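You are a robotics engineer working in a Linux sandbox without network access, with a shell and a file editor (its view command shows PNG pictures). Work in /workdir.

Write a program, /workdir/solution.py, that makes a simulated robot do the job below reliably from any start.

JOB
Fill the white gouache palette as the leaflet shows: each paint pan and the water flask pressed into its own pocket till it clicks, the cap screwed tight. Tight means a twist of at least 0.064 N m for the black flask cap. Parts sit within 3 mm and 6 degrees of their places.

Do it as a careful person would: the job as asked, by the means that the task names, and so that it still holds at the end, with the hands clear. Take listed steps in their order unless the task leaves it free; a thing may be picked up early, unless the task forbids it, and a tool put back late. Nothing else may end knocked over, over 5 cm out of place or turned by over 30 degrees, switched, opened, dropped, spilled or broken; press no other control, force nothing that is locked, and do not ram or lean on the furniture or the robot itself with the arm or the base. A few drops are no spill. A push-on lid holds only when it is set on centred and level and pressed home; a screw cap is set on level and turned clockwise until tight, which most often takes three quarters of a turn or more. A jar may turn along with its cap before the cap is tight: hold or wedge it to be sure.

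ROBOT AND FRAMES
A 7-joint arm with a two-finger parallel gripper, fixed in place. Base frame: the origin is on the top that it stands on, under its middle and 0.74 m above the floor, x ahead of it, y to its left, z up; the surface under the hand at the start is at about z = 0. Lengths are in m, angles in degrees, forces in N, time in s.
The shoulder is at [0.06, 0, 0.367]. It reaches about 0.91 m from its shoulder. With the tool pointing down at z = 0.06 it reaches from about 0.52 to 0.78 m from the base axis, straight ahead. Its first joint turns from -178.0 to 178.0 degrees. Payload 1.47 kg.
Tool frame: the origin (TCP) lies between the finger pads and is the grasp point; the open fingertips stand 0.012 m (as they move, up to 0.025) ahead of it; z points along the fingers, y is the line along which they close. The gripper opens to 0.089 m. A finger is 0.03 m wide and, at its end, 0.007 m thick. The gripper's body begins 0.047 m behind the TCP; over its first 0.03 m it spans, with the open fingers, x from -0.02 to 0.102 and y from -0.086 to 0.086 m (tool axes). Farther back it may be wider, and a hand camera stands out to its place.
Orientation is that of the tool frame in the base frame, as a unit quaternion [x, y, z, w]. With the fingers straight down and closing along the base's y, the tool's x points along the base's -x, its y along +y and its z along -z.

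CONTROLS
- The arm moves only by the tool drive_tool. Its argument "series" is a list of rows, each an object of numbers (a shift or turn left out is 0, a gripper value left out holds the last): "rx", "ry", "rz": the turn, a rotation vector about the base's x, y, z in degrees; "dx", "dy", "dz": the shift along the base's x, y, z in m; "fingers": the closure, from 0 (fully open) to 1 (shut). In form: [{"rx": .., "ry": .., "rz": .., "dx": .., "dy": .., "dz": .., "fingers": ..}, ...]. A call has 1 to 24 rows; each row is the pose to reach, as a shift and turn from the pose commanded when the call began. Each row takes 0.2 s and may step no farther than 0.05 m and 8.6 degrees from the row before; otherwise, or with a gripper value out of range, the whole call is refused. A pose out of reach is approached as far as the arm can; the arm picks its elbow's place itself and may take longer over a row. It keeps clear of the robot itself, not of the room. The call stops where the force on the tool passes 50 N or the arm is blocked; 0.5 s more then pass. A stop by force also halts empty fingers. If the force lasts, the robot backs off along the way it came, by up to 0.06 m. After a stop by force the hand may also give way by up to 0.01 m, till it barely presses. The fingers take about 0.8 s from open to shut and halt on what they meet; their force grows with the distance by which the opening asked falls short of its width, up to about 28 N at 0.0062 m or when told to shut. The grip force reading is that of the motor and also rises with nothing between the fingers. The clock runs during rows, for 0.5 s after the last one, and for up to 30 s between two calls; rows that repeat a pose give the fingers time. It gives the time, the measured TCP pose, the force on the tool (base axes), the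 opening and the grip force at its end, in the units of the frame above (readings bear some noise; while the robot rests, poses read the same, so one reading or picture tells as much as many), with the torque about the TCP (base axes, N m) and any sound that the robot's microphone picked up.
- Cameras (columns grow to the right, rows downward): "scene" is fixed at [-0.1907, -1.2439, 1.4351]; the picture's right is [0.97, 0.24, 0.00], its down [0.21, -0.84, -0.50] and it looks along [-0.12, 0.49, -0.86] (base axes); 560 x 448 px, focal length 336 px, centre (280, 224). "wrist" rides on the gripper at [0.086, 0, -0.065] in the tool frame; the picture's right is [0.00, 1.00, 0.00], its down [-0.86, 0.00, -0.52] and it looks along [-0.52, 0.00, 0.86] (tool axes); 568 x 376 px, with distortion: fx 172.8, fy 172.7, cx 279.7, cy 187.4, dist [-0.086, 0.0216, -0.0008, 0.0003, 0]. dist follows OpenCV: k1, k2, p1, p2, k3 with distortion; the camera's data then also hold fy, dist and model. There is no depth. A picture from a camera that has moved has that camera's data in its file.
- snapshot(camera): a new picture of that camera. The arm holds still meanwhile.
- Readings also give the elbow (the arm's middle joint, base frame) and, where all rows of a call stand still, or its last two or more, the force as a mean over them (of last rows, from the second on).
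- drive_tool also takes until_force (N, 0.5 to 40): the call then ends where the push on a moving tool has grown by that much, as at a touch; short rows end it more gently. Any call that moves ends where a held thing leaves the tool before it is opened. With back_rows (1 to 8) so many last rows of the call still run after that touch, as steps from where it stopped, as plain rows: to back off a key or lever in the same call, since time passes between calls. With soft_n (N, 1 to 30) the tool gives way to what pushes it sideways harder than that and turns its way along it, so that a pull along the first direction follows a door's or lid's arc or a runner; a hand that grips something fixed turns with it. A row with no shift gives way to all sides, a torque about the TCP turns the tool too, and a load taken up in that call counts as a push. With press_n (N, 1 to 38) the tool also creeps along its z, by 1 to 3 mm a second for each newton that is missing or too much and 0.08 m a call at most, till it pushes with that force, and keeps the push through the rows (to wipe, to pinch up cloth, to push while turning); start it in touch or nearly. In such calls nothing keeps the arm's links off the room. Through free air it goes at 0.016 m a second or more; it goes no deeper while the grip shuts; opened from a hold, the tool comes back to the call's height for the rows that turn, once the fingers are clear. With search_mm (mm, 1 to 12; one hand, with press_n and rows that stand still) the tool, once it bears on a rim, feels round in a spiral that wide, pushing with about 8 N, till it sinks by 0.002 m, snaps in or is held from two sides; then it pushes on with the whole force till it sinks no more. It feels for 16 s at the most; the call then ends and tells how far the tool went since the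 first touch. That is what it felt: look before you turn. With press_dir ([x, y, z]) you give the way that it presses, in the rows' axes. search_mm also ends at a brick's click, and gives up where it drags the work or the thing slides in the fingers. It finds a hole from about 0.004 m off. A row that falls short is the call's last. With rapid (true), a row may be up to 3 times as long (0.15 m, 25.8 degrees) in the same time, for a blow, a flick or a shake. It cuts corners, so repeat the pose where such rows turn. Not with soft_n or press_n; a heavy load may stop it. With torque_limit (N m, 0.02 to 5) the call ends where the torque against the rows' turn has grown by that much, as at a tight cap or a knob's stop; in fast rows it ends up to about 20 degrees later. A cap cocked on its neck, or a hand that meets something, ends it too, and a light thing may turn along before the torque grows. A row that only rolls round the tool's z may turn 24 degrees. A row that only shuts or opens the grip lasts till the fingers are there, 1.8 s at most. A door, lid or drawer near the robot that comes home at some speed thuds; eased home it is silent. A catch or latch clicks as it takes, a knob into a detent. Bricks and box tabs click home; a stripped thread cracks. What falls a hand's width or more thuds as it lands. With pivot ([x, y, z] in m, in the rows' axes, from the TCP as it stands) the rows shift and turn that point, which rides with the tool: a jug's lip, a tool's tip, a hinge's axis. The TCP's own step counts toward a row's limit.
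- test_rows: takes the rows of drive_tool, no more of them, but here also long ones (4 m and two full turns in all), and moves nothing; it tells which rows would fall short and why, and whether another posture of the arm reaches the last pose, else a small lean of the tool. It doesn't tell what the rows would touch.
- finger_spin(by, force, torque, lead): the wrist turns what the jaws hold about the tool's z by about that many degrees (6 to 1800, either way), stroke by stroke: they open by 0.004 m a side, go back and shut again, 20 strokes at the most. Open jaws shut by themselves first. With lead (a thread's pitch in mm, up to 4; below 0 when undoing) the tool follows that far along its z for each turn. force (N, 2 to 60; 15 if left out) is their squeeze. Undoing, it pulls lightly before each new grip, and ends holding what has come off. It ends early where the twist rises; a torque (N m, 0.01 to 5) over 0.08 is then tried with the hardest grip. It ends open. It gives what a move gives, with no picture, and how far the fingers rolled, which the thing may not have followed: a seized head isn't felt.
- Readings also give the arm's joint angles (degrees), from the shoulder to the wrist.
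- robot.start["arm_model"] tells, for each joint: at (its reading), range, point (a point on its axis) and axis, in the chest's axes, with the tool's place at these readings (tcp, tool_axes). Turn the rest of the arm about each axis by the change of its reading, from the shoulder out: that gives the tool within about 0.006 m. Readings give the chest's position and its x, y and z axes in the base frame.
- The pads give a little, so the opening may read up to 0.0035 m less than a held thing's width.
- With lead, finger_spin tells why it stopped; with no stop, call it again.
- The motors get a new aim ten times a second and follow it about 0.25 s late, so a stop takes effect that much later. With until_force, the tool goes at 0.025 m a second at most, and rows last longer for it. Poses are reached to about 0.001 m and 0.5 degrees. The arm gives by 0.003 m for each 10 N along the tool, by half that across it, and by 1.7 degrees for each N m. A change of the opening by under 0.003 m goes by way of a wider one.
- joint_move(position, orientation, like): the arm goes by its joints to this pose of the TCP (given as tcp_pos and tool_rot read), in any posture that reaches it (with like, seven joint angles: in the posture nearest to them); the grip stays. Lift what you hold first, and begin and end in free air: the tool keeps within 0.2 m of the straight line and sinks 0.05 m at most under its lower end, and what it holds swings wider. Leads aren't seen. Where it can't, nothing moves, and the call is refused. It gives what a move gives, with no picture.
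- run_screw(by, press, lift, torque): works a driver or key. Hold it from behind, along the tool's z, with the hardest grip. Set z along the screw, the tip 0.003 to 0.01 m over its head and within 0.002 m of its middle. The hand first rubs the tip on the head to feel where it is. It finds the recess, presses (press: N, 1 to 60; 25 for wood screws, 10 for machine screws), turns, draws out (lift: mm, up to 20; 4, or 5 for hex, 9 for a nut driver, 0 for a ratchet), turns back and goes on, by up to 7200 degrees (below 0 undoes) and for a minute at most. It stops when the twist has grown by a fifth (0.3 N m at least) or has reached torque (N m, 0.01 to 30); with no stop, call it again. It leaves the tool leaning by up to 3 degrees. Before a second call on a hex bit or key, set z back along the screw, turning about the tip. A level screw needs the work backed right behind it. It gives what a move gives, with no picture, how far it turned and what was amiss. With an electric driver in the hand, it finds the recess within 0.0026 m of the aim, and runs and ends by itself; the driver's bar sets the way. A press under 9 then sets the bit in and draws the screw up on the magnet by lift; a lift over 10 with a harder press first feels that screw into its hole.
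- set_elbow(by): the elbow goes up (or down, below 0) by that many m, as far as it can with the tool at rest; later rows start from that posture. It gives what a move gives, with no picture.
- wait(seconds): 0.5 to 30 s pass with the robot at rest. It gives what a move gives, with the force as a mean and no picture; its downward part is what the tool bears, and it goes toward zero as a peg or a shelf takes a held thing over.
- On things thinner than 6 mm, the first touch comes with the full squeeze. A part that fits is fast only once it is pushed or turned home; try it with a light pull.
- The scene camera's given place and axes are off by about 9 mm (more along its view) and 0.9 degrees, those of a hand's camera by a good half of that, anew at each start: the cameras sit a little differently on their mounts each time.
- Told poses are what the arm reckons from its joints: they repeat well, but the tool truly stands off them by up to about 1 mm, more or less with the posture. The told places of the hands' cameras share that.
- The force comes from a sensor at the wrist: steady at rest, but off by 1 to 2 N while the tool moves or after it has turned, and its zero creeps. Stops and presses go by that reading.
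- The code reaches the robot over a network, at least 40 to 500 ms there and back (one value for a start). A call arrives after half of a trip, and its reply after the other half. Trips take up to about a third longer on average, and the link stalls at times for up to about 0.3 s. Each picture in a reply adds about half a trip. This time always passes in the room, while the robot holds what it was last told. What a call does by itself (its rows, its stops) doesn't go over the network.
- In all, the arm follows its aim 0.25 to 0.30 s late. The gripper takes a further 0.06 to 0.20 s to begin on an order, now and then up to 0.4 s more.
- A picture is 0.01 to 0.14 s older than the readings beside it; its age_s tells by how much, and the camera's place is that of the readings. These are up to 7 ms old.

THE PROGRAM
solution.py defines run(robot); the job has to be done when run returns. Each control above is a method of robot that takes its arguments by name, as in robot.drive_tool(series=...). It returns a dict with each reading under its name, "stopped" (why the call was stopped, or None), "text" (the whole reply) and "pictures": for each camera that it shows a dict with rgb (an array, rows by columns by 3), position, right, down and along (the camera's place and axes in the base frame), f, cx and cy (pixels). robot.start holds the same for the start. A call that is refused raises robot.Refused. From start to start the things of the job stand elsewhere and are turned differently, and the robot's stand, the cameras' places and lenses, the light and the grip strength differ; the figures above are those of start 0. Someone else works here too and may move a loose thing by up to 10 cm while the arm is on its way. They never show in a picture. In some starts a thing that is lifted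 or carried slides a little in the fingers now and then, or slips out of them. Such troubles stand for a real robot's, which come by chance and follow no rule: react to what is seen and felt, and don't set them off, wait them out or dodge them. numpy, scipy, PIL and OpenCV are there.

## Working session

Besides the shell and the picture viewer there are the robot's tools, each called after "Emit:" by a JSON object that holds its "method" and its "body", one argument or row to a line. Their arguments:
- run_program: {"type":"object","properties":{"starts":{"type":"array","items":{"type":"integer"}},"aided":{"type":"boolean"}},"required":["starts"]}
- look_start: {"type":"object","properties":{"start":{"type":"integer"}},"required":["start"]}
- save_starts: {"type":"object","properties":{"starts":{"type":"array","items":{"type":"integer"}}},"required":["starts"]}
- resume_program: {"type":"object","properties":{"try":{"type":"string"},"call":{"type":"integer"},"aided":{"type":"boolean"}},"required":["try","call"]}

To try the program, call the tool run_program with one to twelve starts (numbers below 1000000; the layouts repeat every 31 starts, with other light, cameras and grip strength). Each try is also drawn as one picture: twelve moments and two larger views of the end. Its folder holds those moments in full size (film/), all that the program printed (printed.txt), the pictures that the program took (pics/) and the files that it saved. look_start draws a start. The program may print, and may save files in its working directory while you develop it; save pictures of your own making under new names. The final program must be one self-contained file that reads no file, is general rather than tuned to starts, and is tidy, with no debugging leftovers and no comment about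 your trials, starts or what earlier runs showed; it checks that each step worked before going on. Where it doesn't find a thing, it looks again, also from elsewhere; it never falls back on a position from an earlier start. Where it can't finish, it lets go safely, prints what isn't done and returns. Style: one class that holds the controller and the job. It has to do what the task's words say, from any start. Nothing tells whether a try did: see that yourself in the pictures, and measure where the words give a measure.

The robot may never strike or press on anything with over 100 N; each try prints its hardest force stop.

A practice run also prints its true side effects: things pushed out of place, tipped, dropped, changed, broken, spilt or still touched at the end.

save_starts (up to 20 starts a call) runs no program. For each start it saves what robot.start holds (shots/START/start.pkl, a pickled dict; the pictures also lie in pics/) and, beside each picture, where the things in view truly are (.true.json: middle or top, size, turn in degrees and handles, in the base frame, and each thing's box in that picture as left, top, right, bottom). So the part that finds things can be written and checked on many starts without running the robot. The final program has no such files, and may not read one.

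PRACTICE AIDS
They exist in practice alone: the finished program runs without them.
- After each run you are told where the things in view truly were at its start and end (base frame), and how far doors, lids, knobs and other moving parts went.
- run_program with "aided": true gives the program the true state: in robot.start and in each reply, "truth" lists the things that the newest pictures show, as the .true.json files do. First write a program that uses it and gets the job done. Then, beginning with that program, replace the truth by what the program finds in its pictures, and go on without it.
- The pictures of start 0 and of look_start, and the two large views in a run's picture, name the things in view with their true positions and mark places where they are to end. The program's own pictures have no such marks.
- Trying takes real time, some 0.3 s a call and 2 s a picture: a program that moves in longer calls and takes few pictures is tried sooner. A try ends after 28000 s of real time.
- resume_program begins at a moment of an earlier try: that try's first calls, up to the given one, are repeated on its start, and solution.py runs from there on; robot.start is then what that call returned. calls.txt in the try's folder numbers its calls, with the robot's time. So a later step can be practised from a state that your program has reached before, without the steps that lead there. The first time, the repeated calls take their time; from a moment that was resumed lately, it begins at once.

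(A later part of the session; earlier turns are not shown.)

Emit:
{"method": "run_program", "body": {
  "starts": [1,2,9,10,12,13,15,16,18,23],
  "aided": true
}}

```text
start 1: the program ran to its end; ended at 93 s after 243 calls; force stops 0; side effects: none; picture: runs/010_start1/film.png
truly, at the start (base frame, m): yellow paint pan middle [0.086, 0.314, 0.016], turned -109.0 degrees; orange paint pan middle [0.625, 0.256, 0.007], turned -53.0 degrees; red paint pan middle [0.263, 0.469, 0.007], turned 76.0 degrees; blue paint pan middle [0.16, 0.201, 0.015], turned -32.0 degrees; green paint pan middle [0.619, 0.394, 0.007], turned 115.0 degrees; brown paint pan middle [0.102, 0.407, 0.016], turned -114.0 degrees; water flask middle [0.534, 0.279, 0.035], turned 151.0 degrees; black flask cap middle [0.33, 0.465, 0.013], turned -87.0 degrees; white gouache palette middle [0.26, 0.33, 0.02], turned 0.0 degrees; gouache work board middle [0.26, 0.33, 0.008], turned 0.0 degrees; gouache set leaflet middle [0.26, 0.592, 0.133], turned 0.0 degrees
truly, at the end (base frame, m): yellow paint pan middle [0.086, 0.314, 0.016], turned -109.0 degrees; orange paint pan middle [0.625, 0.256, 0.007], turned -53.0 degrees; red paint pan middle [0.263, 0.469, 0.007], turned 76.0 degrees; blue paint pan middle [0.16, 0.201, 0.015], turned -32.0 degrees; green paint pan middle [0.619, 0.394, 0.007], turned 115.0 degrees; brown paint pan middle [0.102, 0.407, 0.016], turned -114.0 degrees; water flask middle [0.534, 0.279, 0.035], turned 151.0 degrees; black flask cap middle [0.33, 0.465, 0.013], turned -87.0 degrees; white gouache palette middle [0.26, 0.33, 0.02], turned 0.0 degrees; gouache work board middle [0.26, 0.33, 0.008], turned 0.0 degrees; gouache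 set leaflet middle [0.26, 0.592, 0.133], turned 0.0 degrees
[3] palette match 0.91 [0.257 0.327] [1. 0.]
[6] palette match 0.75
[10] palette match 0.88
[14] palette match 0.78
[18] palette match 0.87
[18] palette fit [ 2.14  3.84 -0.41 -0.16  3.84 -0.16  4.45 -0.06 -0.22 -0.08] 760 0.99
[18] palette fit [ 0.01 -0.   -0.   -0.16  3.82 -0.19  4.45 -0.07 -0.21 -0.09] 772 0.99
palette err [-0.0009 -0.0006] 0.08 mount [ 0.0038 -0.0002  0.0044]
FAIL orange there is no clear way for the arm
cpu 4.44057878 n 8

start 2: the program ran to its end; ended at 110 s after 83 calls; force stops 0; side effects: none; picture: runs/010_start2/film.png
truly, at the start (base frame, m): yellow paint pan middle [0.424, -0.095, 0.016], turned -11.0 degrees; orange paint pan middle [0.81, -0.266, 0.007], turned -22.0 degrees; blue paint pan middle [0.338, 0.14, 0.016], turned -57.0 degrees; green paint pan middle [0.713, -0.081, 0.016], turned 111.0 degrees; brown paint pan middle [0.585, 0.012, 0.016], turned 170.0 degrees; water flask middle [0.661, -0.377, 0.031], turned 111.0 degrees; black flask cap middle [0.711, -0.218, 0.017], turned -36.0 degrees; white gouache palette middle [0.523, -0.057, 0.02], turned -45.0 degrees; gouache work board middle [0.523, -0.057, 0.008], turned -45.0 degrees; gouache set leaflet middle [0.668, 0.158, 0.133], turned -45.0 degrees
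truly, at the end (base frame, m): orange paint pan middle [0.81, -0.266, 0.007], turned -22.0 degrees; green paint pan middle [0.713, -0.081, 0.016], turned 111.0 degrees; brown paint pan middle [0.585, 0.012, 0.016], turned 170.0 degrees; water flask middle [0.661, -0.377, 0.031], turned 111.0 degrees; black flask cap middle [0.711, -0.218, 0.017], turned -36.0 degrees; white gouache palette middle [0.523, -0.057, 0.02], turned -45.0 degrees; gouache work board middle [0.523, -0.057, 0.008], turned -45.0 degrees; checked neckerchief middle [0.997, -0.302, 0.021], its own corners [[1.004, -0.348, 0.001], [0.891, -0.338, 0.004], [0.934, -0.277, 0.025], [1.151, -0.273, 0.001]], 26% lying open; gouache set leaflet middle [0.668, 0.158, 0.133], turned -45.0 degrees
[4] palette match 0.95 [ 0.527 -0.061] [ 0.71 -0.71]
[9] palette match 0.77
[14] palette match 0.7
[19] palette match 0.86
[24] palette match 0.74
[24] palette fit [-3.16 -1.61 -0.64 -0.1   4.19  0.77 -4.12  0.3   0.19 -0.01] 712 0.99
[24] palette fit [-0.01  0.    0.   -0.1   4.1   0.76 -4.15  0.3   0.22 -0.01] 760 0.99
palette err [-0.0002  0.0004] -0.13 mount [ 0.0041  0.0008 -0.0042]
cpu 2.61852636 n 8

start 9: the program ran to its end; ended at 70 s after 82 calls; force stops 0; side effects: none; picture: runs/010_start9/film.png
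truly, at the start (base frame, m): yellow paint pan middle [0.298, 0.088, 0.016], turned -65.0 degrees; orange paint pan middle [0.761, -0.11, 0.014], turned -37.0 degrees; red paint pan middle [0.361, -0.104, 0.007], turned -116.0 degrees; blue paint pan middle [0.314, -0.03, 0.015], turned 126.0 degrees; green paint pan middle [0.668, -0.05, 0.016], turned -88.0 degrees; brown paint pan middle [0.458, 0.176, 0.016], turned 141.0 degrees; water flask middle [0.636, -0.328, 0.035], turned -84.0 degrees; black flask cap middle [0.718, -0.354, 0.008], turned -96.0 degrees; gouache set leaflet middle [0.679, 0.144, 0.133], turned -45.0 degrees; white gouache palette middle [0.523, -0.057, 0.02], turned -45.0 degrees; gouache work board middle [0.523, -0.057, 0.008], turned -45.0 degrees; teal t-shirt middle [0.264, 0.411, 0.036], its own corners (two of the hem, then the upper outer ends) [[0.246, 0.418, 0.025], [0.256, 0.399, 0.005], [0.32, 0.44, 0.005], [0.207, 0.32, 0.012]], the middle of its top edge [0.306, 0.365, 0.005], 19% lying open; sample basket middle [0.262, 0.403, 0.03], turned -45.0 degrees
truly, at the end (base frame, m): yellow paint pan middle [0.298, 0.088, 0.016], turned -65.0 degrees; orange paint pan middle [0.761, -0.11, 0.014], turned -37.0 degrees; green paint pan middle [0.668, -0.05, 0.016], turned -88.0 degrees; brown paint pan middle [0.458, 0.176, 0.016], turned 141.0 degrees; water flask middle [0.636, -0.328, 0.035], turned -84.0 degrees; black flask cap middle [0.718, -0.354, 0.008], turned -96.0 degrees; gouache set leaflet middle [0.679, 0.146, 0.133], turned -45.0 degrees; sample basket middle [0.262, 0.403, 0.03], turned -45.0 degrees; teal t-shirt middle [0.264, 0.411, 0.036], its own corners (two of the hem, then the upper outer ends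) [[0.246, 0.418, 0.025], [0.256, 0.399, 0.005], [0.32, 0.44, 0.005], [0.207, 0.32, 0.012]], the middle of its top edge [0.306, 0.365, 0.005], 19% lying open; white gouache palette middle [0.523, -0.057, 0.02], turned -45.0 degrees; gouache work board middle [0.523, -0.057, 0.008], turned -45.0 degrees
[3] palette match 0.95 [ 0.52  -0.052] [ 0.71 -0.71]
[6] palette match 0.75
[10] palette match 0.9
[14] palette match 0.78
[17] palette match 0.9
[17] palette fit [ 4.69 -1.76  0.57 -0.25 -1.85  3.47  4.97 -0.06 -0.05 -0.03] 754 0.99
[17] palette fit [-0.    0.01 -0.   -0.25 -1.86  3.44  4.97 -0.06 -0.06 -0.03] 758 1.0
palette err [0.0003 0.0012] 0.06 mount [-0.0019  0.0034  0.005 ]
cpu 2.593112369 n 8

start 10: the program ran to its end; ended at 79 s after 83 calls; force stops 0; side effects: none; picture: runs/010_start10/film.png
truly, at the start (base frame, m): orange paint pan middle [0.448, -0.157, 0.016], turned -32.0 degrees; red paint pan middle [0.613, 0.252, 0.016], turned 147.0 degrees; blue paint pan middle [0.54, 0.179, 0.016], turned 112.0 degrees; green paint pan middle [0.444, 0.195, 0.007], turned 100.0 degrees; brown paint pan middle [0.65, 0.186, 0.016], turned 110.0 degrees; water flask middle [0.268, -0.309, 0.015], turned 116.0 degrees; black flask cap middle [0.396, -0.28, 0.008], turned 102.0 degrees; white gouache palette middle [0.474, 0.007, 0.02], turned -135.0 degrees; gouache work board middle [0.474, 0.007, 0.008], turned -135.0 degrees; gouache set leaflet middle [0.659, -0.178, 0.133], turned -135.0 degrees; checked neckerchief middle [0.228, -0.467, 0.021], its own corners [[0.182, -0.474, 0.001], [0.192, -0.361, 0.004], [0.253, -0.404, 0.025], [0.257, -0.62, 0.001]], 26% lying open
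truly, at the end (base frame, m): yellow paint pan middle [0.76, 0.107, 0.014], turned -165.0 degrees; red paint pan middle [0.613, 0.252, 0.016], turned 147.0 degrees; blue paint pan middle [0.54, 0.179, 0.016], turned 112.0 degrees; green paint pan middle [0.444, 0.195, 0.007], turned 100.0 degrees; brown paint pan middle [0.65, 0.186, 0.016], turned 110.0 degrees; water flask middle [0.268, -0.309, 0.015], turned 116.0 degrees; black flask cap middle [0.396, -0.28, 0.008], turned 102.0 degrees; gouache set leaflet middle [0.659, -0.178, 0.133], turned -135.0 degrees; white gouache palette middle [0.474, 0.007, 0.02], turned -135.0 degrees; gouache work board middle [0.474, 0.007, 0.008], turned -135.0 degrees; sample basket middle [0.933, 0.269, 0.03], turned -135.0 degrees; teal t-shirt middle [0.942, 0.266, 0.036], its own corners (two of the hem, then the upper outer ends) [[0.948, 0.284, 0.025], [0.93, 0.274, 0.005], [0.971, 0.21, 0.005], [0.851, 0.323, 0.012]], the middle of its top edge [0.895, 0.225, 0.005], 19% lying open
[3] palette match 0.89 [0.47  0.004] [-0.71 -0.71]
[7] palette match 0.8
[11] palette match 0.87
[14] palette match 0.74
[18] palette match 0.86
[18] palette fit [-2.89 -3.08  0.29 -0.33  3.94  1.66 -0.1  -0.65 -0.38 -0.03] 745 0.98
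[18] palette fit [ 0.01 -0.   -0.   -0.33  3.92  1.61 -0.12 -0.66 -0.38 -0.03] 752 0.98
palette err [0.0001 0.0007] -0.21 mount [ 0.0039  0.0016 -0.0001]
cpu 2.448940009 n 8

start 12: the program ran to its end; ended at 176 s after 671 calls; force stops 0; side effects: none; picture: runs/010_start12/film.png
truly, at the start (base frame, m): yellow paint pan middle [0.256, 0.488, 0.016], turned -7.0 degrees; orange paint pan middle [0.465, 0.123, 0.011], turned -6.0 degrees; red paint pan middle [0.359, 0.529, 0.016], turned 50.0 degrees; blue paint pan middle [0.193, 0.434, 0.011], turned -5.0 degrees; green paint pan middle [0.444, 0.046, 0.016], turned -28.0 degrees; brown paint pan middle [0.441, 0.485, 0.016], turned -109.0 degrees; water flask middle [0.352, -0.063, 0.035], turned 40.0 degrees; black flask cap middle [0.215, 0.153, 0.017], turned -127.0 degrees; gouache set leaflet middle [0.592, 0.24, 0.133], turned -90.0 degrees; white gouache palette middle [0.33, 0.24, 0.02], turned -90.0 degrees; gouache work board middle [0.33, 0.24, 0.008], turned -90.0 degrees
truly, at the end (base frame, m): yellow paint pan middle [0.256, 0.488, 0.016], turned -7.0 degrees; orange paint pan middle [0.465, 0.123, 0.011], turned -6.0 degrees; red paint pan middle [0.359, 0.529, 0.016], turned 50.0 degrees; blue paint pan middle [0.193, 0.434, 0.011], turned -5.0 degrees; green paint pan middle [0.444, 0.046, 0.016], turned -28.0 degrees; brown paint pan middle [0.441, 0.485, 0.016], turned -109.0 degrees; water flask middle [0.352, -0.063, 0.035], turned 40.0 degrees; black flask cap middle [0.215, 0.153, 0.017], turned -127.0 degrees; white gouache palette middle [0.33, 0.24, 0.02], turned -90.0 degrees; gouache work board middle [0.33, 0.24, 0.008], turned -90.0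 degrees; gouache set leaflet middle [0.592, 0.24, 0.133], turned -90.0 degrees
[3] palette match 0.91 [0.33  0.235] [-0. -1.]
[6] palette match 0.79
[10] palette match 0.77
[15] palette match 0.9
[18] palette match 0.75
[18] palette fit [-1.71 -0.4  -0.53 -0.15 -0.35 -1.25  0.01 -0.    0.51  0.34] 709 0.99
[18] palette fit [ 0.02 -0.    0.   -0.14 -0.37 -1.29  0.01 -0.02  0.51  0.34] 708 0.99
palette err [-0.0004 -0.0003] -0.02 mount [-0.0004 -0.0013  0.    ]
FAIL blue there is no clear way for the arm
FAIL yellow there is no clear way for the arm
FAIL brown there is no clear way for the arm
FAIL red there is no clear way for the arm
cpu 8.914417767 n 8

start 13: the program ran to its end; ended at 74 s after 104 calls; force stops 0; side effects: none; picture: runs/010_start13/film.png
truly, at the start (base frame, m): yellow paint pan middle [0.341, 0.304, 0.007], turned 65.0 degrees; orange paint pan middle [0.785, -0.169, 0.015], turned 17.0 degrees; red paint pan middle [0.511, 0.125, 0.016], turned -104.0 degrees; blue paint pan middle [0.217, 0.208, 0.007], turned -102.0 degrees; green paint pan middle [0.42, -0.088, 0.016], turned -172.0 degrees; brown paint pan middle [0.315, 0.17, 0.016], turned 115.0 degrees; water flask middle [0.639, -0.155, 0.035], turned -129.0 degrees; black flask cap middle [0.708, -0.253, 0.013], turned 164.0 degrees; white gouache palette middle [0.488, -0.021, 0.02], turned -45.0 degrees; gouache work board middle [0.488, -0.021, 0.008], turned -45.0 degrees
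truly, at the end (base frame, m): yellow paint pan middle [0.341, 0.304, 0.007], turned 65.0 degrees; orange paint pan middle [0.785, -0.169, 0.015], turned 17.0 degrees; red paint pan middle [0.511, 0.125, 0.016], turned -104.0 degrees; water flask middle [0.639, -0.155, 0.035], turned -129.0 degrees; black flask cap middle [0.708, -0.253, 0.013], turned 164.0 degrees; teal t-shirt middle [0.229, 0.447, 0.036], its own corners (two of the hem, then the upper outer ends) [[0.21, 0.453, 0.025], [0.221, 0.435, 0.005], [0.285, 0.476, 0.005], [0.172, 0.356, 0.012]], the middle of its top edge [0.27, 0.4, 0.005], 19% lying open; sample basket middle [0.226, 0.438, 0.03], turned -45.0 degrees; gouache set leaflet middle [0.693, 0.148, 0.133], turned -45.0 degrees; white gouache palette middle [0.488, -0.021, 0.02], turned -45.0 degrees; gouache work board middle [0.488, -0.021, 0.008], turned -45.0 degrees
[3] palette match 0.86 [ 0.481 -0.021] [ 0.71 -0.71]
[7] palette match 0.79
[11] palette match 0.74
[14] palette match 0.89
[18] palette match 0.77
[18] palette fit [-0.31  5.58 -0.48 -0.29 -3.98  4.08  6.27 -0.04  0.22  0.09] 738 0.98
[18] palette fit [ 0.01  0.01  0.02 -0.29 -4.04  4.1   6.27 -0.03  0.24  0.08] 740 0.98
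palette err [-0.0008  0.0005] 0.04 mount [-0.004   0.0041  0.0063]
cpu 2.741924857 n 8

start 15: the program ran to its end; ended at 84 s after 83 calls; force stops 0; side effects: none; picture: runs/010_start15/film.png
truly, at the start (base frame, m): yellow paint pan middle [0.494, 0.198, 0.007], turned 77.0 degrees; orange paint pan middle [0.707, -0.287, 0.016], turned 32.0 degrees; red paint pan middle [0.62, -0.008, 0.016], turned 36.0 degrees; blue paint pan middle [0.296, -0.158, 0.007], turned -32.0 degrees; green paint pan middle [0.558, -0.217, 0.016], turned 86.0 degrees; brown paint pan middle [0.331, 0.057, 0.014], turned -106.0 degrees; water flask middle [0.744, -0.403, 0.035], turned 125.0 degrees; black flask cap middle [0.578, -0.399, 0.008], turned -13.0 degrees; teal t-shirt middle [0.335, 0.34, 0.036], its own corners (two of the hem, then the upper outer ends) [[0.316, 0.347, 0.025], [0.327, 0.329, 0.005], [0.391, 0.37, 0.005], [0.278, 0.25, 0.012]], the middle of its top edge [0.376, 0.294, 0.005], 19% lying open; sample basket middle [0.332, 0.332, 0.03], turned -45.0 degrees
truly, at the end (base frame, m): yellow paint pan middle [0.494, 0.198, 0.007], turned 77.0 degrees; orange paint pan middle [0.739, -0.238, 0.016], turned 28.0 degrees; red paint pan middle [0.62, -0.008, 0.016], turned 36.0 degrees; blue paint pan middle [0.296, -0.158, 0.007], turned -32.0 degrees; green paint pan middle [0.558, -0.217, 0.016], turned 86.0 degrees; brown paint pan middle [0.331, 0.057, 0.014], turned -106.0 degrees; water flask middle [0.744, -0.403, 0.035], turned 125.0 degrees; black flask cap middle [0.578, -0.399, 0.008], turned -13.0 degrees; teal t-shirt middle [0.335, 0.34, 0.036], its own corners (two of the hem, then the upper outer ends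) [[0.316, 0.347, 0.025], [0.327, 0.329, 0.005], [0.391, 0.37, 0.005], [0.278, 0.25, 0.012]], the middle of its top edge [0.376, 0.294, 0.005], 19% lying open; sample basket middle [0.332, 0.332, 0.03], turned -45.0 degrees; white gouache palette middle [0.594, -0.127, 0.02], turned -45.0 degrees; gouache work board middle [0.594, -0.127, 0.008], turned -45.0 degrees
[4] palette match 0.86 [ 0.592 -0.122] [ 0.71 -0.71]
[8] palette match 0.64
[12] palette match 0.73
[16] palette match 0.66
[20] palette match 0.73
[20] palette fit [ -2.54  -3.59   0.45  -0.25  -0.55   2.35 -10.66  -0.6    0.03   0.34] 490 0.9
[20] palette fit [ -0.08  -0.03  -0.02  -0.23  -0.88   2.72 -10.94  -0.51   0.11   0.38] 754 0.98
palette err [0.0002 0.0004] -0.08 mount [-0.0009  0.0027 -0.0109]
cpu 2.693890779 n 8

start 16: the program ran to its end; ended at 126 s after 310 calls; force stops 0; side effects: none; picture: runs/010_start16/film.png
truly, at the start (base frame, m): yellow paint pan middle [0.566, 0.384, 0.016], turned -21.0 degrees; orange paint pan middle [0.456, 0.058, 0.007], turned -51.0 degrees; green paint pan middle [0.762, 0.151, 0.007], turned -176.0 degrees; water flask middle [0.375, 0.156, 0.035], turned 43.0 degrees; black flask cap middle [0.726, 0.232, 0.014], turned 60.0 degrees; white gouache palette middle [0.41, 0.28, 0.02], turned 0.0 degrees; gouache work board middle [0.41, 0.28, 0.008], turned 0.0 degrees
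truly, at the end (base frame, m): yellow paint pan middle [0.566, 0.384, 0.016], turned -21.0 degrees; orange paint pan middle [0.456, 0.058, 0.007], turned -51.0 degrees; red paint pan middle [0.174, 0.249, 0.016], turned 29.0 degrees; blue paint pan middle [0.064, 0.259, 0.007], turned 166.0 degrees; green paint pan middle [0.762, 0.151, 0.007], turned -176.0 degrees; brown paint pan middle [0.103, 0.362, 0.016], turned 66.0 degrees; water flask middle [0.375, 0.156, 0.035], turned 43.0 degrees; black flask cap middle [0.726, 0.232, 0.014], turned 60.0 degrees; teal t-shirt middle [-0.104, 0.428, 0.036], its own corners (two of the hem, then the upper outer ends) [[-0.122, 0.419, 0.025], [-0.101, 0.413, 0.005], [-0.085, 0.488, 0.005], [-0.08, 0.323, 0.012]], the middle of its top edge [-0.042, 0.424, 0.005], 19% lying open; sample basket middle [-0.1, 0.42, 0.03], turned 0.0 degrees; white gouache palette middle [0.41, 0.28, 0.02], turned 0.0 degrees; gouache work board middle [0.41, 0.28, 0.008], turned 0.0 degrees
[4] palette match 0.94 [0.405 0.275] [1.   0.02]
[8] palette match 0.72
[12] palette match 0.89
[16] palette match 0.76
[20] palette match 0.86
[20] palette fit [ 0.43  0.97 -0.11 -0.23  2.35  2.84 -1.55 -0.05 -0.35  0.92] 752 0.99
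[20] palette fit [-0.01 -0.01 -0.   -0.23  2.33  2.93 -1.56 -0.03 -0.34  0.92] 768 0.99
palette err [-0.0001 -0.001 ] -0.11 mount [ 0.0023  0.0029 -0.0016]
cpu 4.461328179 n 8

start 18: the program ran to its end; ended at 73 s after 93 calls; force stops 0; side effects: none; picture: runs/010_start18/film.png
truly, at the start (base frame, m): yellow paint pan middle [0.576, -0.309, 0.016], turned -94.0 degrees; orange paint pan middle [0.378, -0.239, 0.016], turned 115.0 degrees; red paint pan middle [0.596, -0.197, 0.013], turned -165.0 degrees; blue paint pan middle [0.624, -0.444, 0.016], turned 8.0 degrees; green paint pan middle [0.111, -0.433, 0.016], turned 35.0 degrees; brown paint pan middle [0.589, -0.372, 0.016], turned 5.0 degrees; water flask middle [0.434, -0.432, 0.035], turned -131.0 degrees; black flask cap middle [0.085, -0.225, 0.017], turned -87.0 degrees; checked neckerchief middle [-0.169, -0.492, 0.021], its own corners [[-0.206, -0.464, 0.001], [-0.12, -0.391, 0.004], [-0.106, -0.465, 0.025], [-0.257, -0.62, 0.001]], 26% lying open; white gouache palette middle [0.34, -0.33, 0.02], turned 180.0 degrees; gouache work board middle [0.34, -0.33, 0.008], turned 180.0 degrees; gouache set leaflet middle [0.37, -0.583, 0.133], turned 177.0 degrees
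truly, at the end (base frame, m): yellow paint pan middle [0.576, -0.309, 0.016], turned -94.0 degrees; orange paint pan middle [0.378, -0.239, 0.016], turned 115.0 degrees; red paint pan middle [0.596, -0.197, 0.013], turned -165.0 degrees; blue paint pan middle [0.624, -0.444, 0.016], turned 8.0 degrees; brown paint pan middle [0.589, -0.372, 0.016], turned 5.0 degrees; water flask middle [0.434, -0.432, 0.035], turned -131.0 degrees; white gouache palette middle [0.34, -0.33, 0.02], turned 180.0 degrees; gouache work board middle [0.34, -0.33, 0.008], turned 180.0 degrees; gouache set leaflet middle [0.471, -0.579, 0.133], turned 173.0 degrees; sample basket middle [0.85, -0.47, 0.03], turned -180.0 degrees; teal t-shirt middle [0.854, -0.478, 0.036], its own corners (two of the hem, then the upper outer ends) [[0.872, -0.469, 0.025], [0.851, -0.463, 0.005], [0.835, -0.538, 0.005], [0.83, -0.373, 0.012]], the middle of its top edge [0.792, -0.474, 0.005], 19% lying open
[4] palette match 0.92 [ 0.332 -0.332] [-1.  0.]
[7] palette match 0.77
[11] palette match 0.85
[14] palette match 0.72
[17] palette match 0.85
[17] palette fit [-4.74 -2.74 -0.33 -0.26  1.92  2.72  0.29 -0.58  0.01  0.02] 705 0.93
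[17] palette fit [-0.    0.01  0.02 -0.26  1.88  2.69  0.26 -0.59  0.02  0.01] 684 0.93
palette err [-0.0003  0.0008] 0.19 mount [0.0019 0.0027 0.0003]
cpu 2.60234658 n 8

start 23: the program ran to its end; ended at 111 s after 115 calls; force stops 0; side effects: none; picture: runs/010_start23/film.png
truly, at the start (base frame, m): yellow paint pan middle [0.775, 0.185, 0.011], turned 119.0 degrees; orange paint pan middle [0.2, 0.007, 0.007], turned 84.0 degrees; red paint pan middle [0.588, 0.274, 0.016], turned 144.0 degrees; blue paint pan middle [0.57, 0.346, 0.016], turned 117.0 degrees; green paint pan middle [0.39, -0.19, 0.014], turned 77.0 degrees; brown paint pan middle [0.624, 0.307, 0.016], turned 150.0 degrees; water flask middle [0.326, 0.156, 0.015], turned -98.0 degrees; black flask cap middle [0.317, 0.064, 0.017], turned 170.0 degrees; gouache set leaflet middle [0.659, -0.107, 0.133], turned -135.0 degrees; white gouache palette middle [0.474, 0.078, 0.02], turned -135.0 degrees; gouache work board middle [0.474, 0.078, 0.008], turned -135.0 degrees; checked neckerchief middle [0.228, -0.396, 0.021], its own corners [[0.182, -0.403, 0.001], [0.192, -0.29, 0.004], [0.253, -0.333, 0.025], [0.257, -0.55, 0.001]], 26% lying open
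truly, at the end (base frame, m): orange paint pan middle [0.2, 0.007, 0.007], turned 84.0 degrees; green paint pan middle [0.39, -0.19, 0.014], turned 77.0 degrees; water flask middle [0.326, 0.156, 0.015], turned -98.0 degrees; black flask cap middle [0.317, 0.064, 0.017], turned 170.0 degrees; gouache set leaflet middle [0.659, -0.107, 0.133], turned -135.0 degrees; white gouache palette middle [0.474, 0.078, 0.02], turned -135.0 degrees; gouache work board middle [0.474, 0.078, 0.008], turned -135.0 degrees; checked neckerchief middle [0.228, -0.396, 0.021], its own corners [[0.182, -0.403, 0.001], [0.192, -0.29, 0.004], [0.253, -0.333, 0.025], [0.257, -0.55, 0.001]], 26% lying open
[4] palette match 0.95 [0.476 0.076] [-0.72 -0.69]
[8] palette match 0.76
[13] palette match 0.78
[17] palette match 0.68
[22] palette match 0.86
[22] palette fit [-0.12 -1.86 -0.03 -0.09  5.24  1.22 -4.88 -0.07 -0.34 -0.67] 732 0.99
[22] palette fit [ 0.03 -0.03  0.02 -0.08  5.2   1.46 -4.86  0.   -0.33 -0.68] 809 0.99
palette err [-0.0006  0.0001] -0.01 mount [ 0.0052  0.0015 -0.0049]
cpu 2.93516916 n 8
```

```bash
cd /workdir && ls -la . src dev runs && cat src/00_head.py src/10_class.py
```

```text
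.:
total 18500
drwxr-xr-x  8 agent agent    4096 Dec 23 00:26 .
drwxr-xr-x 22 root  root     4096 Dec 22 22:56 ..
drwxr-xr-x  2 agent agent    4096 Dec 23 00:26 dev
-rw-r--r--  1 agent agent 4841615 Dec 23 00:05 m_scene0.png
-rw-r--r--  1 agent agent 4546549 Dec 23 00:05 m_scene1.png
-rw-r--r--  1 agent agent 3535456 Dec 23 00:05 m_wrist0.png
-rw-r--r--  1 agent agent 3358125 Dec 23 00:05 m_wrist1.png
drwxr-xr-x  2 agent agent    4096 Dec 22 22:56 pics
drwxr-xr-x 22 agent agent    4096 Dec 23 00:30 runs
drwxr-xr-x 33 agent agent    4096 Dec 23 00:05 shots
-rw-r--r--  1 agent agent   28153 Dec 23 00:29 solution.py
drwxr-xr-x  2 agent agent    4096 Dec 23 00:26 src
drwxr-xr-x  3 agent agent    4096 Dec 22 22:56 start0
-rw-r--r--  1 agent agent     925 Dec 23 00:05 survey.py
-rw-r--r--  1 agent agent  867899 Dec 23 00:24 v.png
-rw-r--r--  1 agent agent 1719122 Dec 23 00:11 v2.png

dev:
total 56
drwxr-xr-x 2 agent agent 4096 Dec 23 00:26 .
drwxr-xr-x 8 agent agent 4096 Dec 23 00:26 ..
-rw-r--r-- 1 agent agent 4098 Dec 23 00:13 base.py
-rw-r--r-- 1 agent agent  953 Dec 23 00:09 cam.py
-rw-r--r-- 1 agent agent 1836 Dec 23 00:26 collect.py
-rw-r--r-- 1 agent agent  830 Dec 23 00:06 e1.py
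-rw-r--r-- 1 agent agent 1492 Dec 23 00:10 e2.py
-rw-r--r-- 1 agent agent 2715 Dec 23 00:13 e3.py
-rw-r--r-- 1 agent agent  680 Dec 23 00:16 e4.py
-rw-r--r-- 1 agent agent 1842 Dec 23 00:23 e5.py
-rw-r--r-- 1 agent agent  311 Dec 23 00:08 mont.py
-rw-r--r-- 1 agent agent 3663 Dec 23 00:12 palfit0.py
-rw-r--r-- 1 agent agent  230 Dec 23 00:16 pp.sh

runs:
total 88
drwxr-xr-x 22 agent agent 4096 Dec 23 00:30 .
drwxr-xr-x  8 agent agent 4096 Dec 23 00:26 ..
drwxr-xr-x  3 agent agent 4096 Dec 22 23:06 002_start1
drwxr-xr-x  4 agent agent 4096 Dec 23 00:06 004_start0
drwxr-xr-x  4 agent agent 4096 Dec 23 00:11 005_start0
drwxr-xr-x  4 agent agent 4096 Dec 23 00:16 006_start0
drwxr-xr-x  4 agent agent 4096 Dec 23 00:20 007_start0
drwxr-xr-x  4 agent agent 4096 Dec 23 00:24 008_start0
drwxr-xr-x  4 agent agent 4096 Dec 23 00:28 009_start1
drwxr-xr-x  4 agent agent 4096 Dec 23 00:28 009_start14
drwxr-xr-x  4 agent agent 4096 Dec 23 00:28 009_start22
drwxr-xr-x  4 agent agent 4096 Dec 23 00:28 009_start24
drwxr-xr-x  4 agent agent 4096 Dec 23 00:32 010_start1
drwxr-xr-x  4 agent agent 4096 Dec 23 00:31 010_start10
drwxr-xr-x  4 agent agent 4096 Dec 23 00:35 010_start12
drwxr-xr-x  4 agent agent 4096 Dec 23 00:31 010_start13
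drwxr-xr-x  4 agent agent 4096 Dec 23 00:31 010_start15
drwxr-xr-x  4 agent agent 4096 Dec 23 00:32 010_start16
drwxr-xr-x  4 agent agent 4096 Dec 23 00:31 010_start18
drwxr-xr-x  4 agent agent 4096 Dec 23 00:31 010_start2
drwxr-xr-x  4 agent agent 4096 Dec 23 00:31 010_start23
drwxr-xr-x  4 agent agent 4096 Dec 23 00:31 010_start9

src:
total 44
drwxr-xr-x 2 agent agent 4096 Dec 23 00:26 .
drwxr-xr-x 8 agent agent 4096 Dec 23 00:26 ..
-rw-r--r-- 1 agent agent 3820 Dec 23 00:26 00_head.py
-rw-r--r-- 1 agent agent  741 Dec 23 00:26 10_class.py
-rw-r--r-- 1 agent agent 9487 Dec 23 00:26 20_arm.py
-rw-r--r-- 1 agent agent 4001 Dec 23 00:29 30_cam.py
-rw-r--r-- 1 agent agent 8268 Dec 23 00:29 40_palette.py
"""Fill the gouache palette: six paint pans, the water flask, then the flask's screw cap.

Everything is found with the wrist camera. Poses are 4 x 4 matrices in the base frame. The palette
frame has its origin on the table under the palette's middle, with x towards the flask pocket and y
towards the mixing wells. A part's frame lies in the middle of its bounding box, with z up.
"""
import itertools
from types import SimpleNamespace

import cv2
import numpy as np
from scipy.ndimage import map_coordinates
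from scipy.optimize import least_squares
from scipy.spatial.transform import Rotation

# The leaflet's steps. The pans fill the pockets in this order, from the end far from the flask.
PANS = ("yellow", "orange", "red", "blue", "green", "brown")
STEPS = PANS + ("flask", "cap")

# Sizes of the set (half sizes where so named).
HALF = {**dict.fromkeys(PANS, np.array([0.010, 0.016, 0.007])),
        "flask": np.array([0.020, 0.015, 0.026]), "cap": np.array([0.015, 0.015, 0.0075])}
BOARD_HALF, BOARD_TOP = (0.310, 0.125), 0.009
PLATE_HALF, PLATE_TOP = (0.1245, 0.0545), 0.020
CLEATS_HALF, CLEATS_TOP = ((0.088, 0.068), (0.138, 0.039)), 0.016
PAN_FRAME = SimpleNamespace(at=(-0.0325, -0.022), half=(0.0808, 0.0193), top=0.024)
FLASK_FRAME = SimpleNamespace(at=(0.092, 0.0), half=(0.0244, 0.0194), top=0.030)
POCKETS = {name: SimpleNamespace(at=(-0.100 + 0.027 * i, -0.022), half=(0.0105, 0.0165), top=0.024)
           for i, name in enumerate(PANS)}
POCKETS["flask"] = SimpleNamespace(at=FLASK_FRAME.at, half=(0.0206, 0.0156), top=FLASK_FRAME.top)
LEAFLET_SLOPE = 54.0

# Sizes of the robot.
SHOULDER = np.array([0.06, 0.0, 0.367])
UPPER_ARM, FOREARM, FOREARM_KINK = 0.2977, 0.3512, np.radians(12.75)
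WRIST_BACK, WRIST_ASIDE = 0.247, 0.076
FULL_OPENING = 0.0889
UP = np.array([0.0, 0.0, 1.0])


def shift(x=0.0, y=0.0, z=0.0):
    pose = np.eye(4)
    pose[:3, 3] = x, y, z
    return pose


def turn(x=0.0, y=0.0, z=0.0):
    """The pose that turns by a rotation vector given in degrees."""
    pose = np.eye(4)
    pose[:3, :3] = cv2.Rodrigues(np.radians([x, y, z], dtype=float))[0]
    return pose


def placed(pose, position):
    """The pose's orientation at another position."""
    result = pose.copy()
    result[:3, 3] = position
    return result


def apply(pose, points):
    return np.asarray(points, float) @ pose[:3, :3].T + pose[:3, 3]


def inverse(pose):
    result = np.eye(4)
    result[:3, :3] = pose[:3, :3].T
    result[:3, 3] = -pose[:3, 3] @ pose[:3, :3]
    return result


def rotation_between(start, end):
    """The rotation vector (base axes, degrees) that leads from one orientation to another."""
    return Rotation.from_matrix(end[:3, :3] @ start[:3, :3].T).as_rotvec(degrees=True)


def distance(a, b):
    return float(np.linalg.norm(np.asarray(a) - b))


def unit(vector):
    return vector / max(np.linalg.norm(vector), 1e-9)


def wrap(degrees):
    return (degrees + 180.0) % 360.0 - 180.0


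def angle_between(a, b):
    return float(np.degrees(np.arccos(np.clip(unit(a) @ unit(b), -1.0, 1.0))))


def pointing_down(yaw):
    return turn(z=yaw) @ turn(y=180.0)


def lean_and_yaw(tool):
    """Split a tool orientation into turn(*lean) @ pointing_down(yaw)."""
    back = -tool[:3, 2]
    lean = unit(np.array([-back[1], back[0], 0.0])) * angle_between(UP, back)
    upright = turn(*-lean) @ tool
    return lean, float(np.degrees(np.arctan2(-upright[0, 1], upright[1, 1])))


def fingertip_reach(opening):
    """How far the fingertips stand ahead of the TCP; they swing on links 55 mm long."""
    return np.sqrt(0.055 ** 2 - (opening / 2 - 0.009) ** 2) - 0.030


def block(frame, at, half, top):
    """An obstacle standing on the table, as (pose, half sizes, rounding)."""
    return frame @ shift(at[0], at[1], top / 2), np.array([half[0], half[1], top / 2]), 0.0


class PaletteFiller:
    """Finds the palette and its loose parts, and fits the parts in the leaflet's order."""

    def __init__(self, robot):
        self.robot = robot
        self.sounds = []
        self.take_readings(robot.start)
        self.mount = inverse(self.tool) @ self.told_camera(robot.start["pictures"]["wrist"])
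        self.mount_error = np.eye(4)
        self.palette = None
        self.leaflet = None
        self.clutter = []
        self.views = []
        self.parts = {}
        self.seated = []
        self.held = None

    def require(self, condition, complaint):
        if not condition:
            raise RuntimeError(complaint)

    def note(self, *words):
        print(f"[{self.reply['t']:.0f}]", *words)
```

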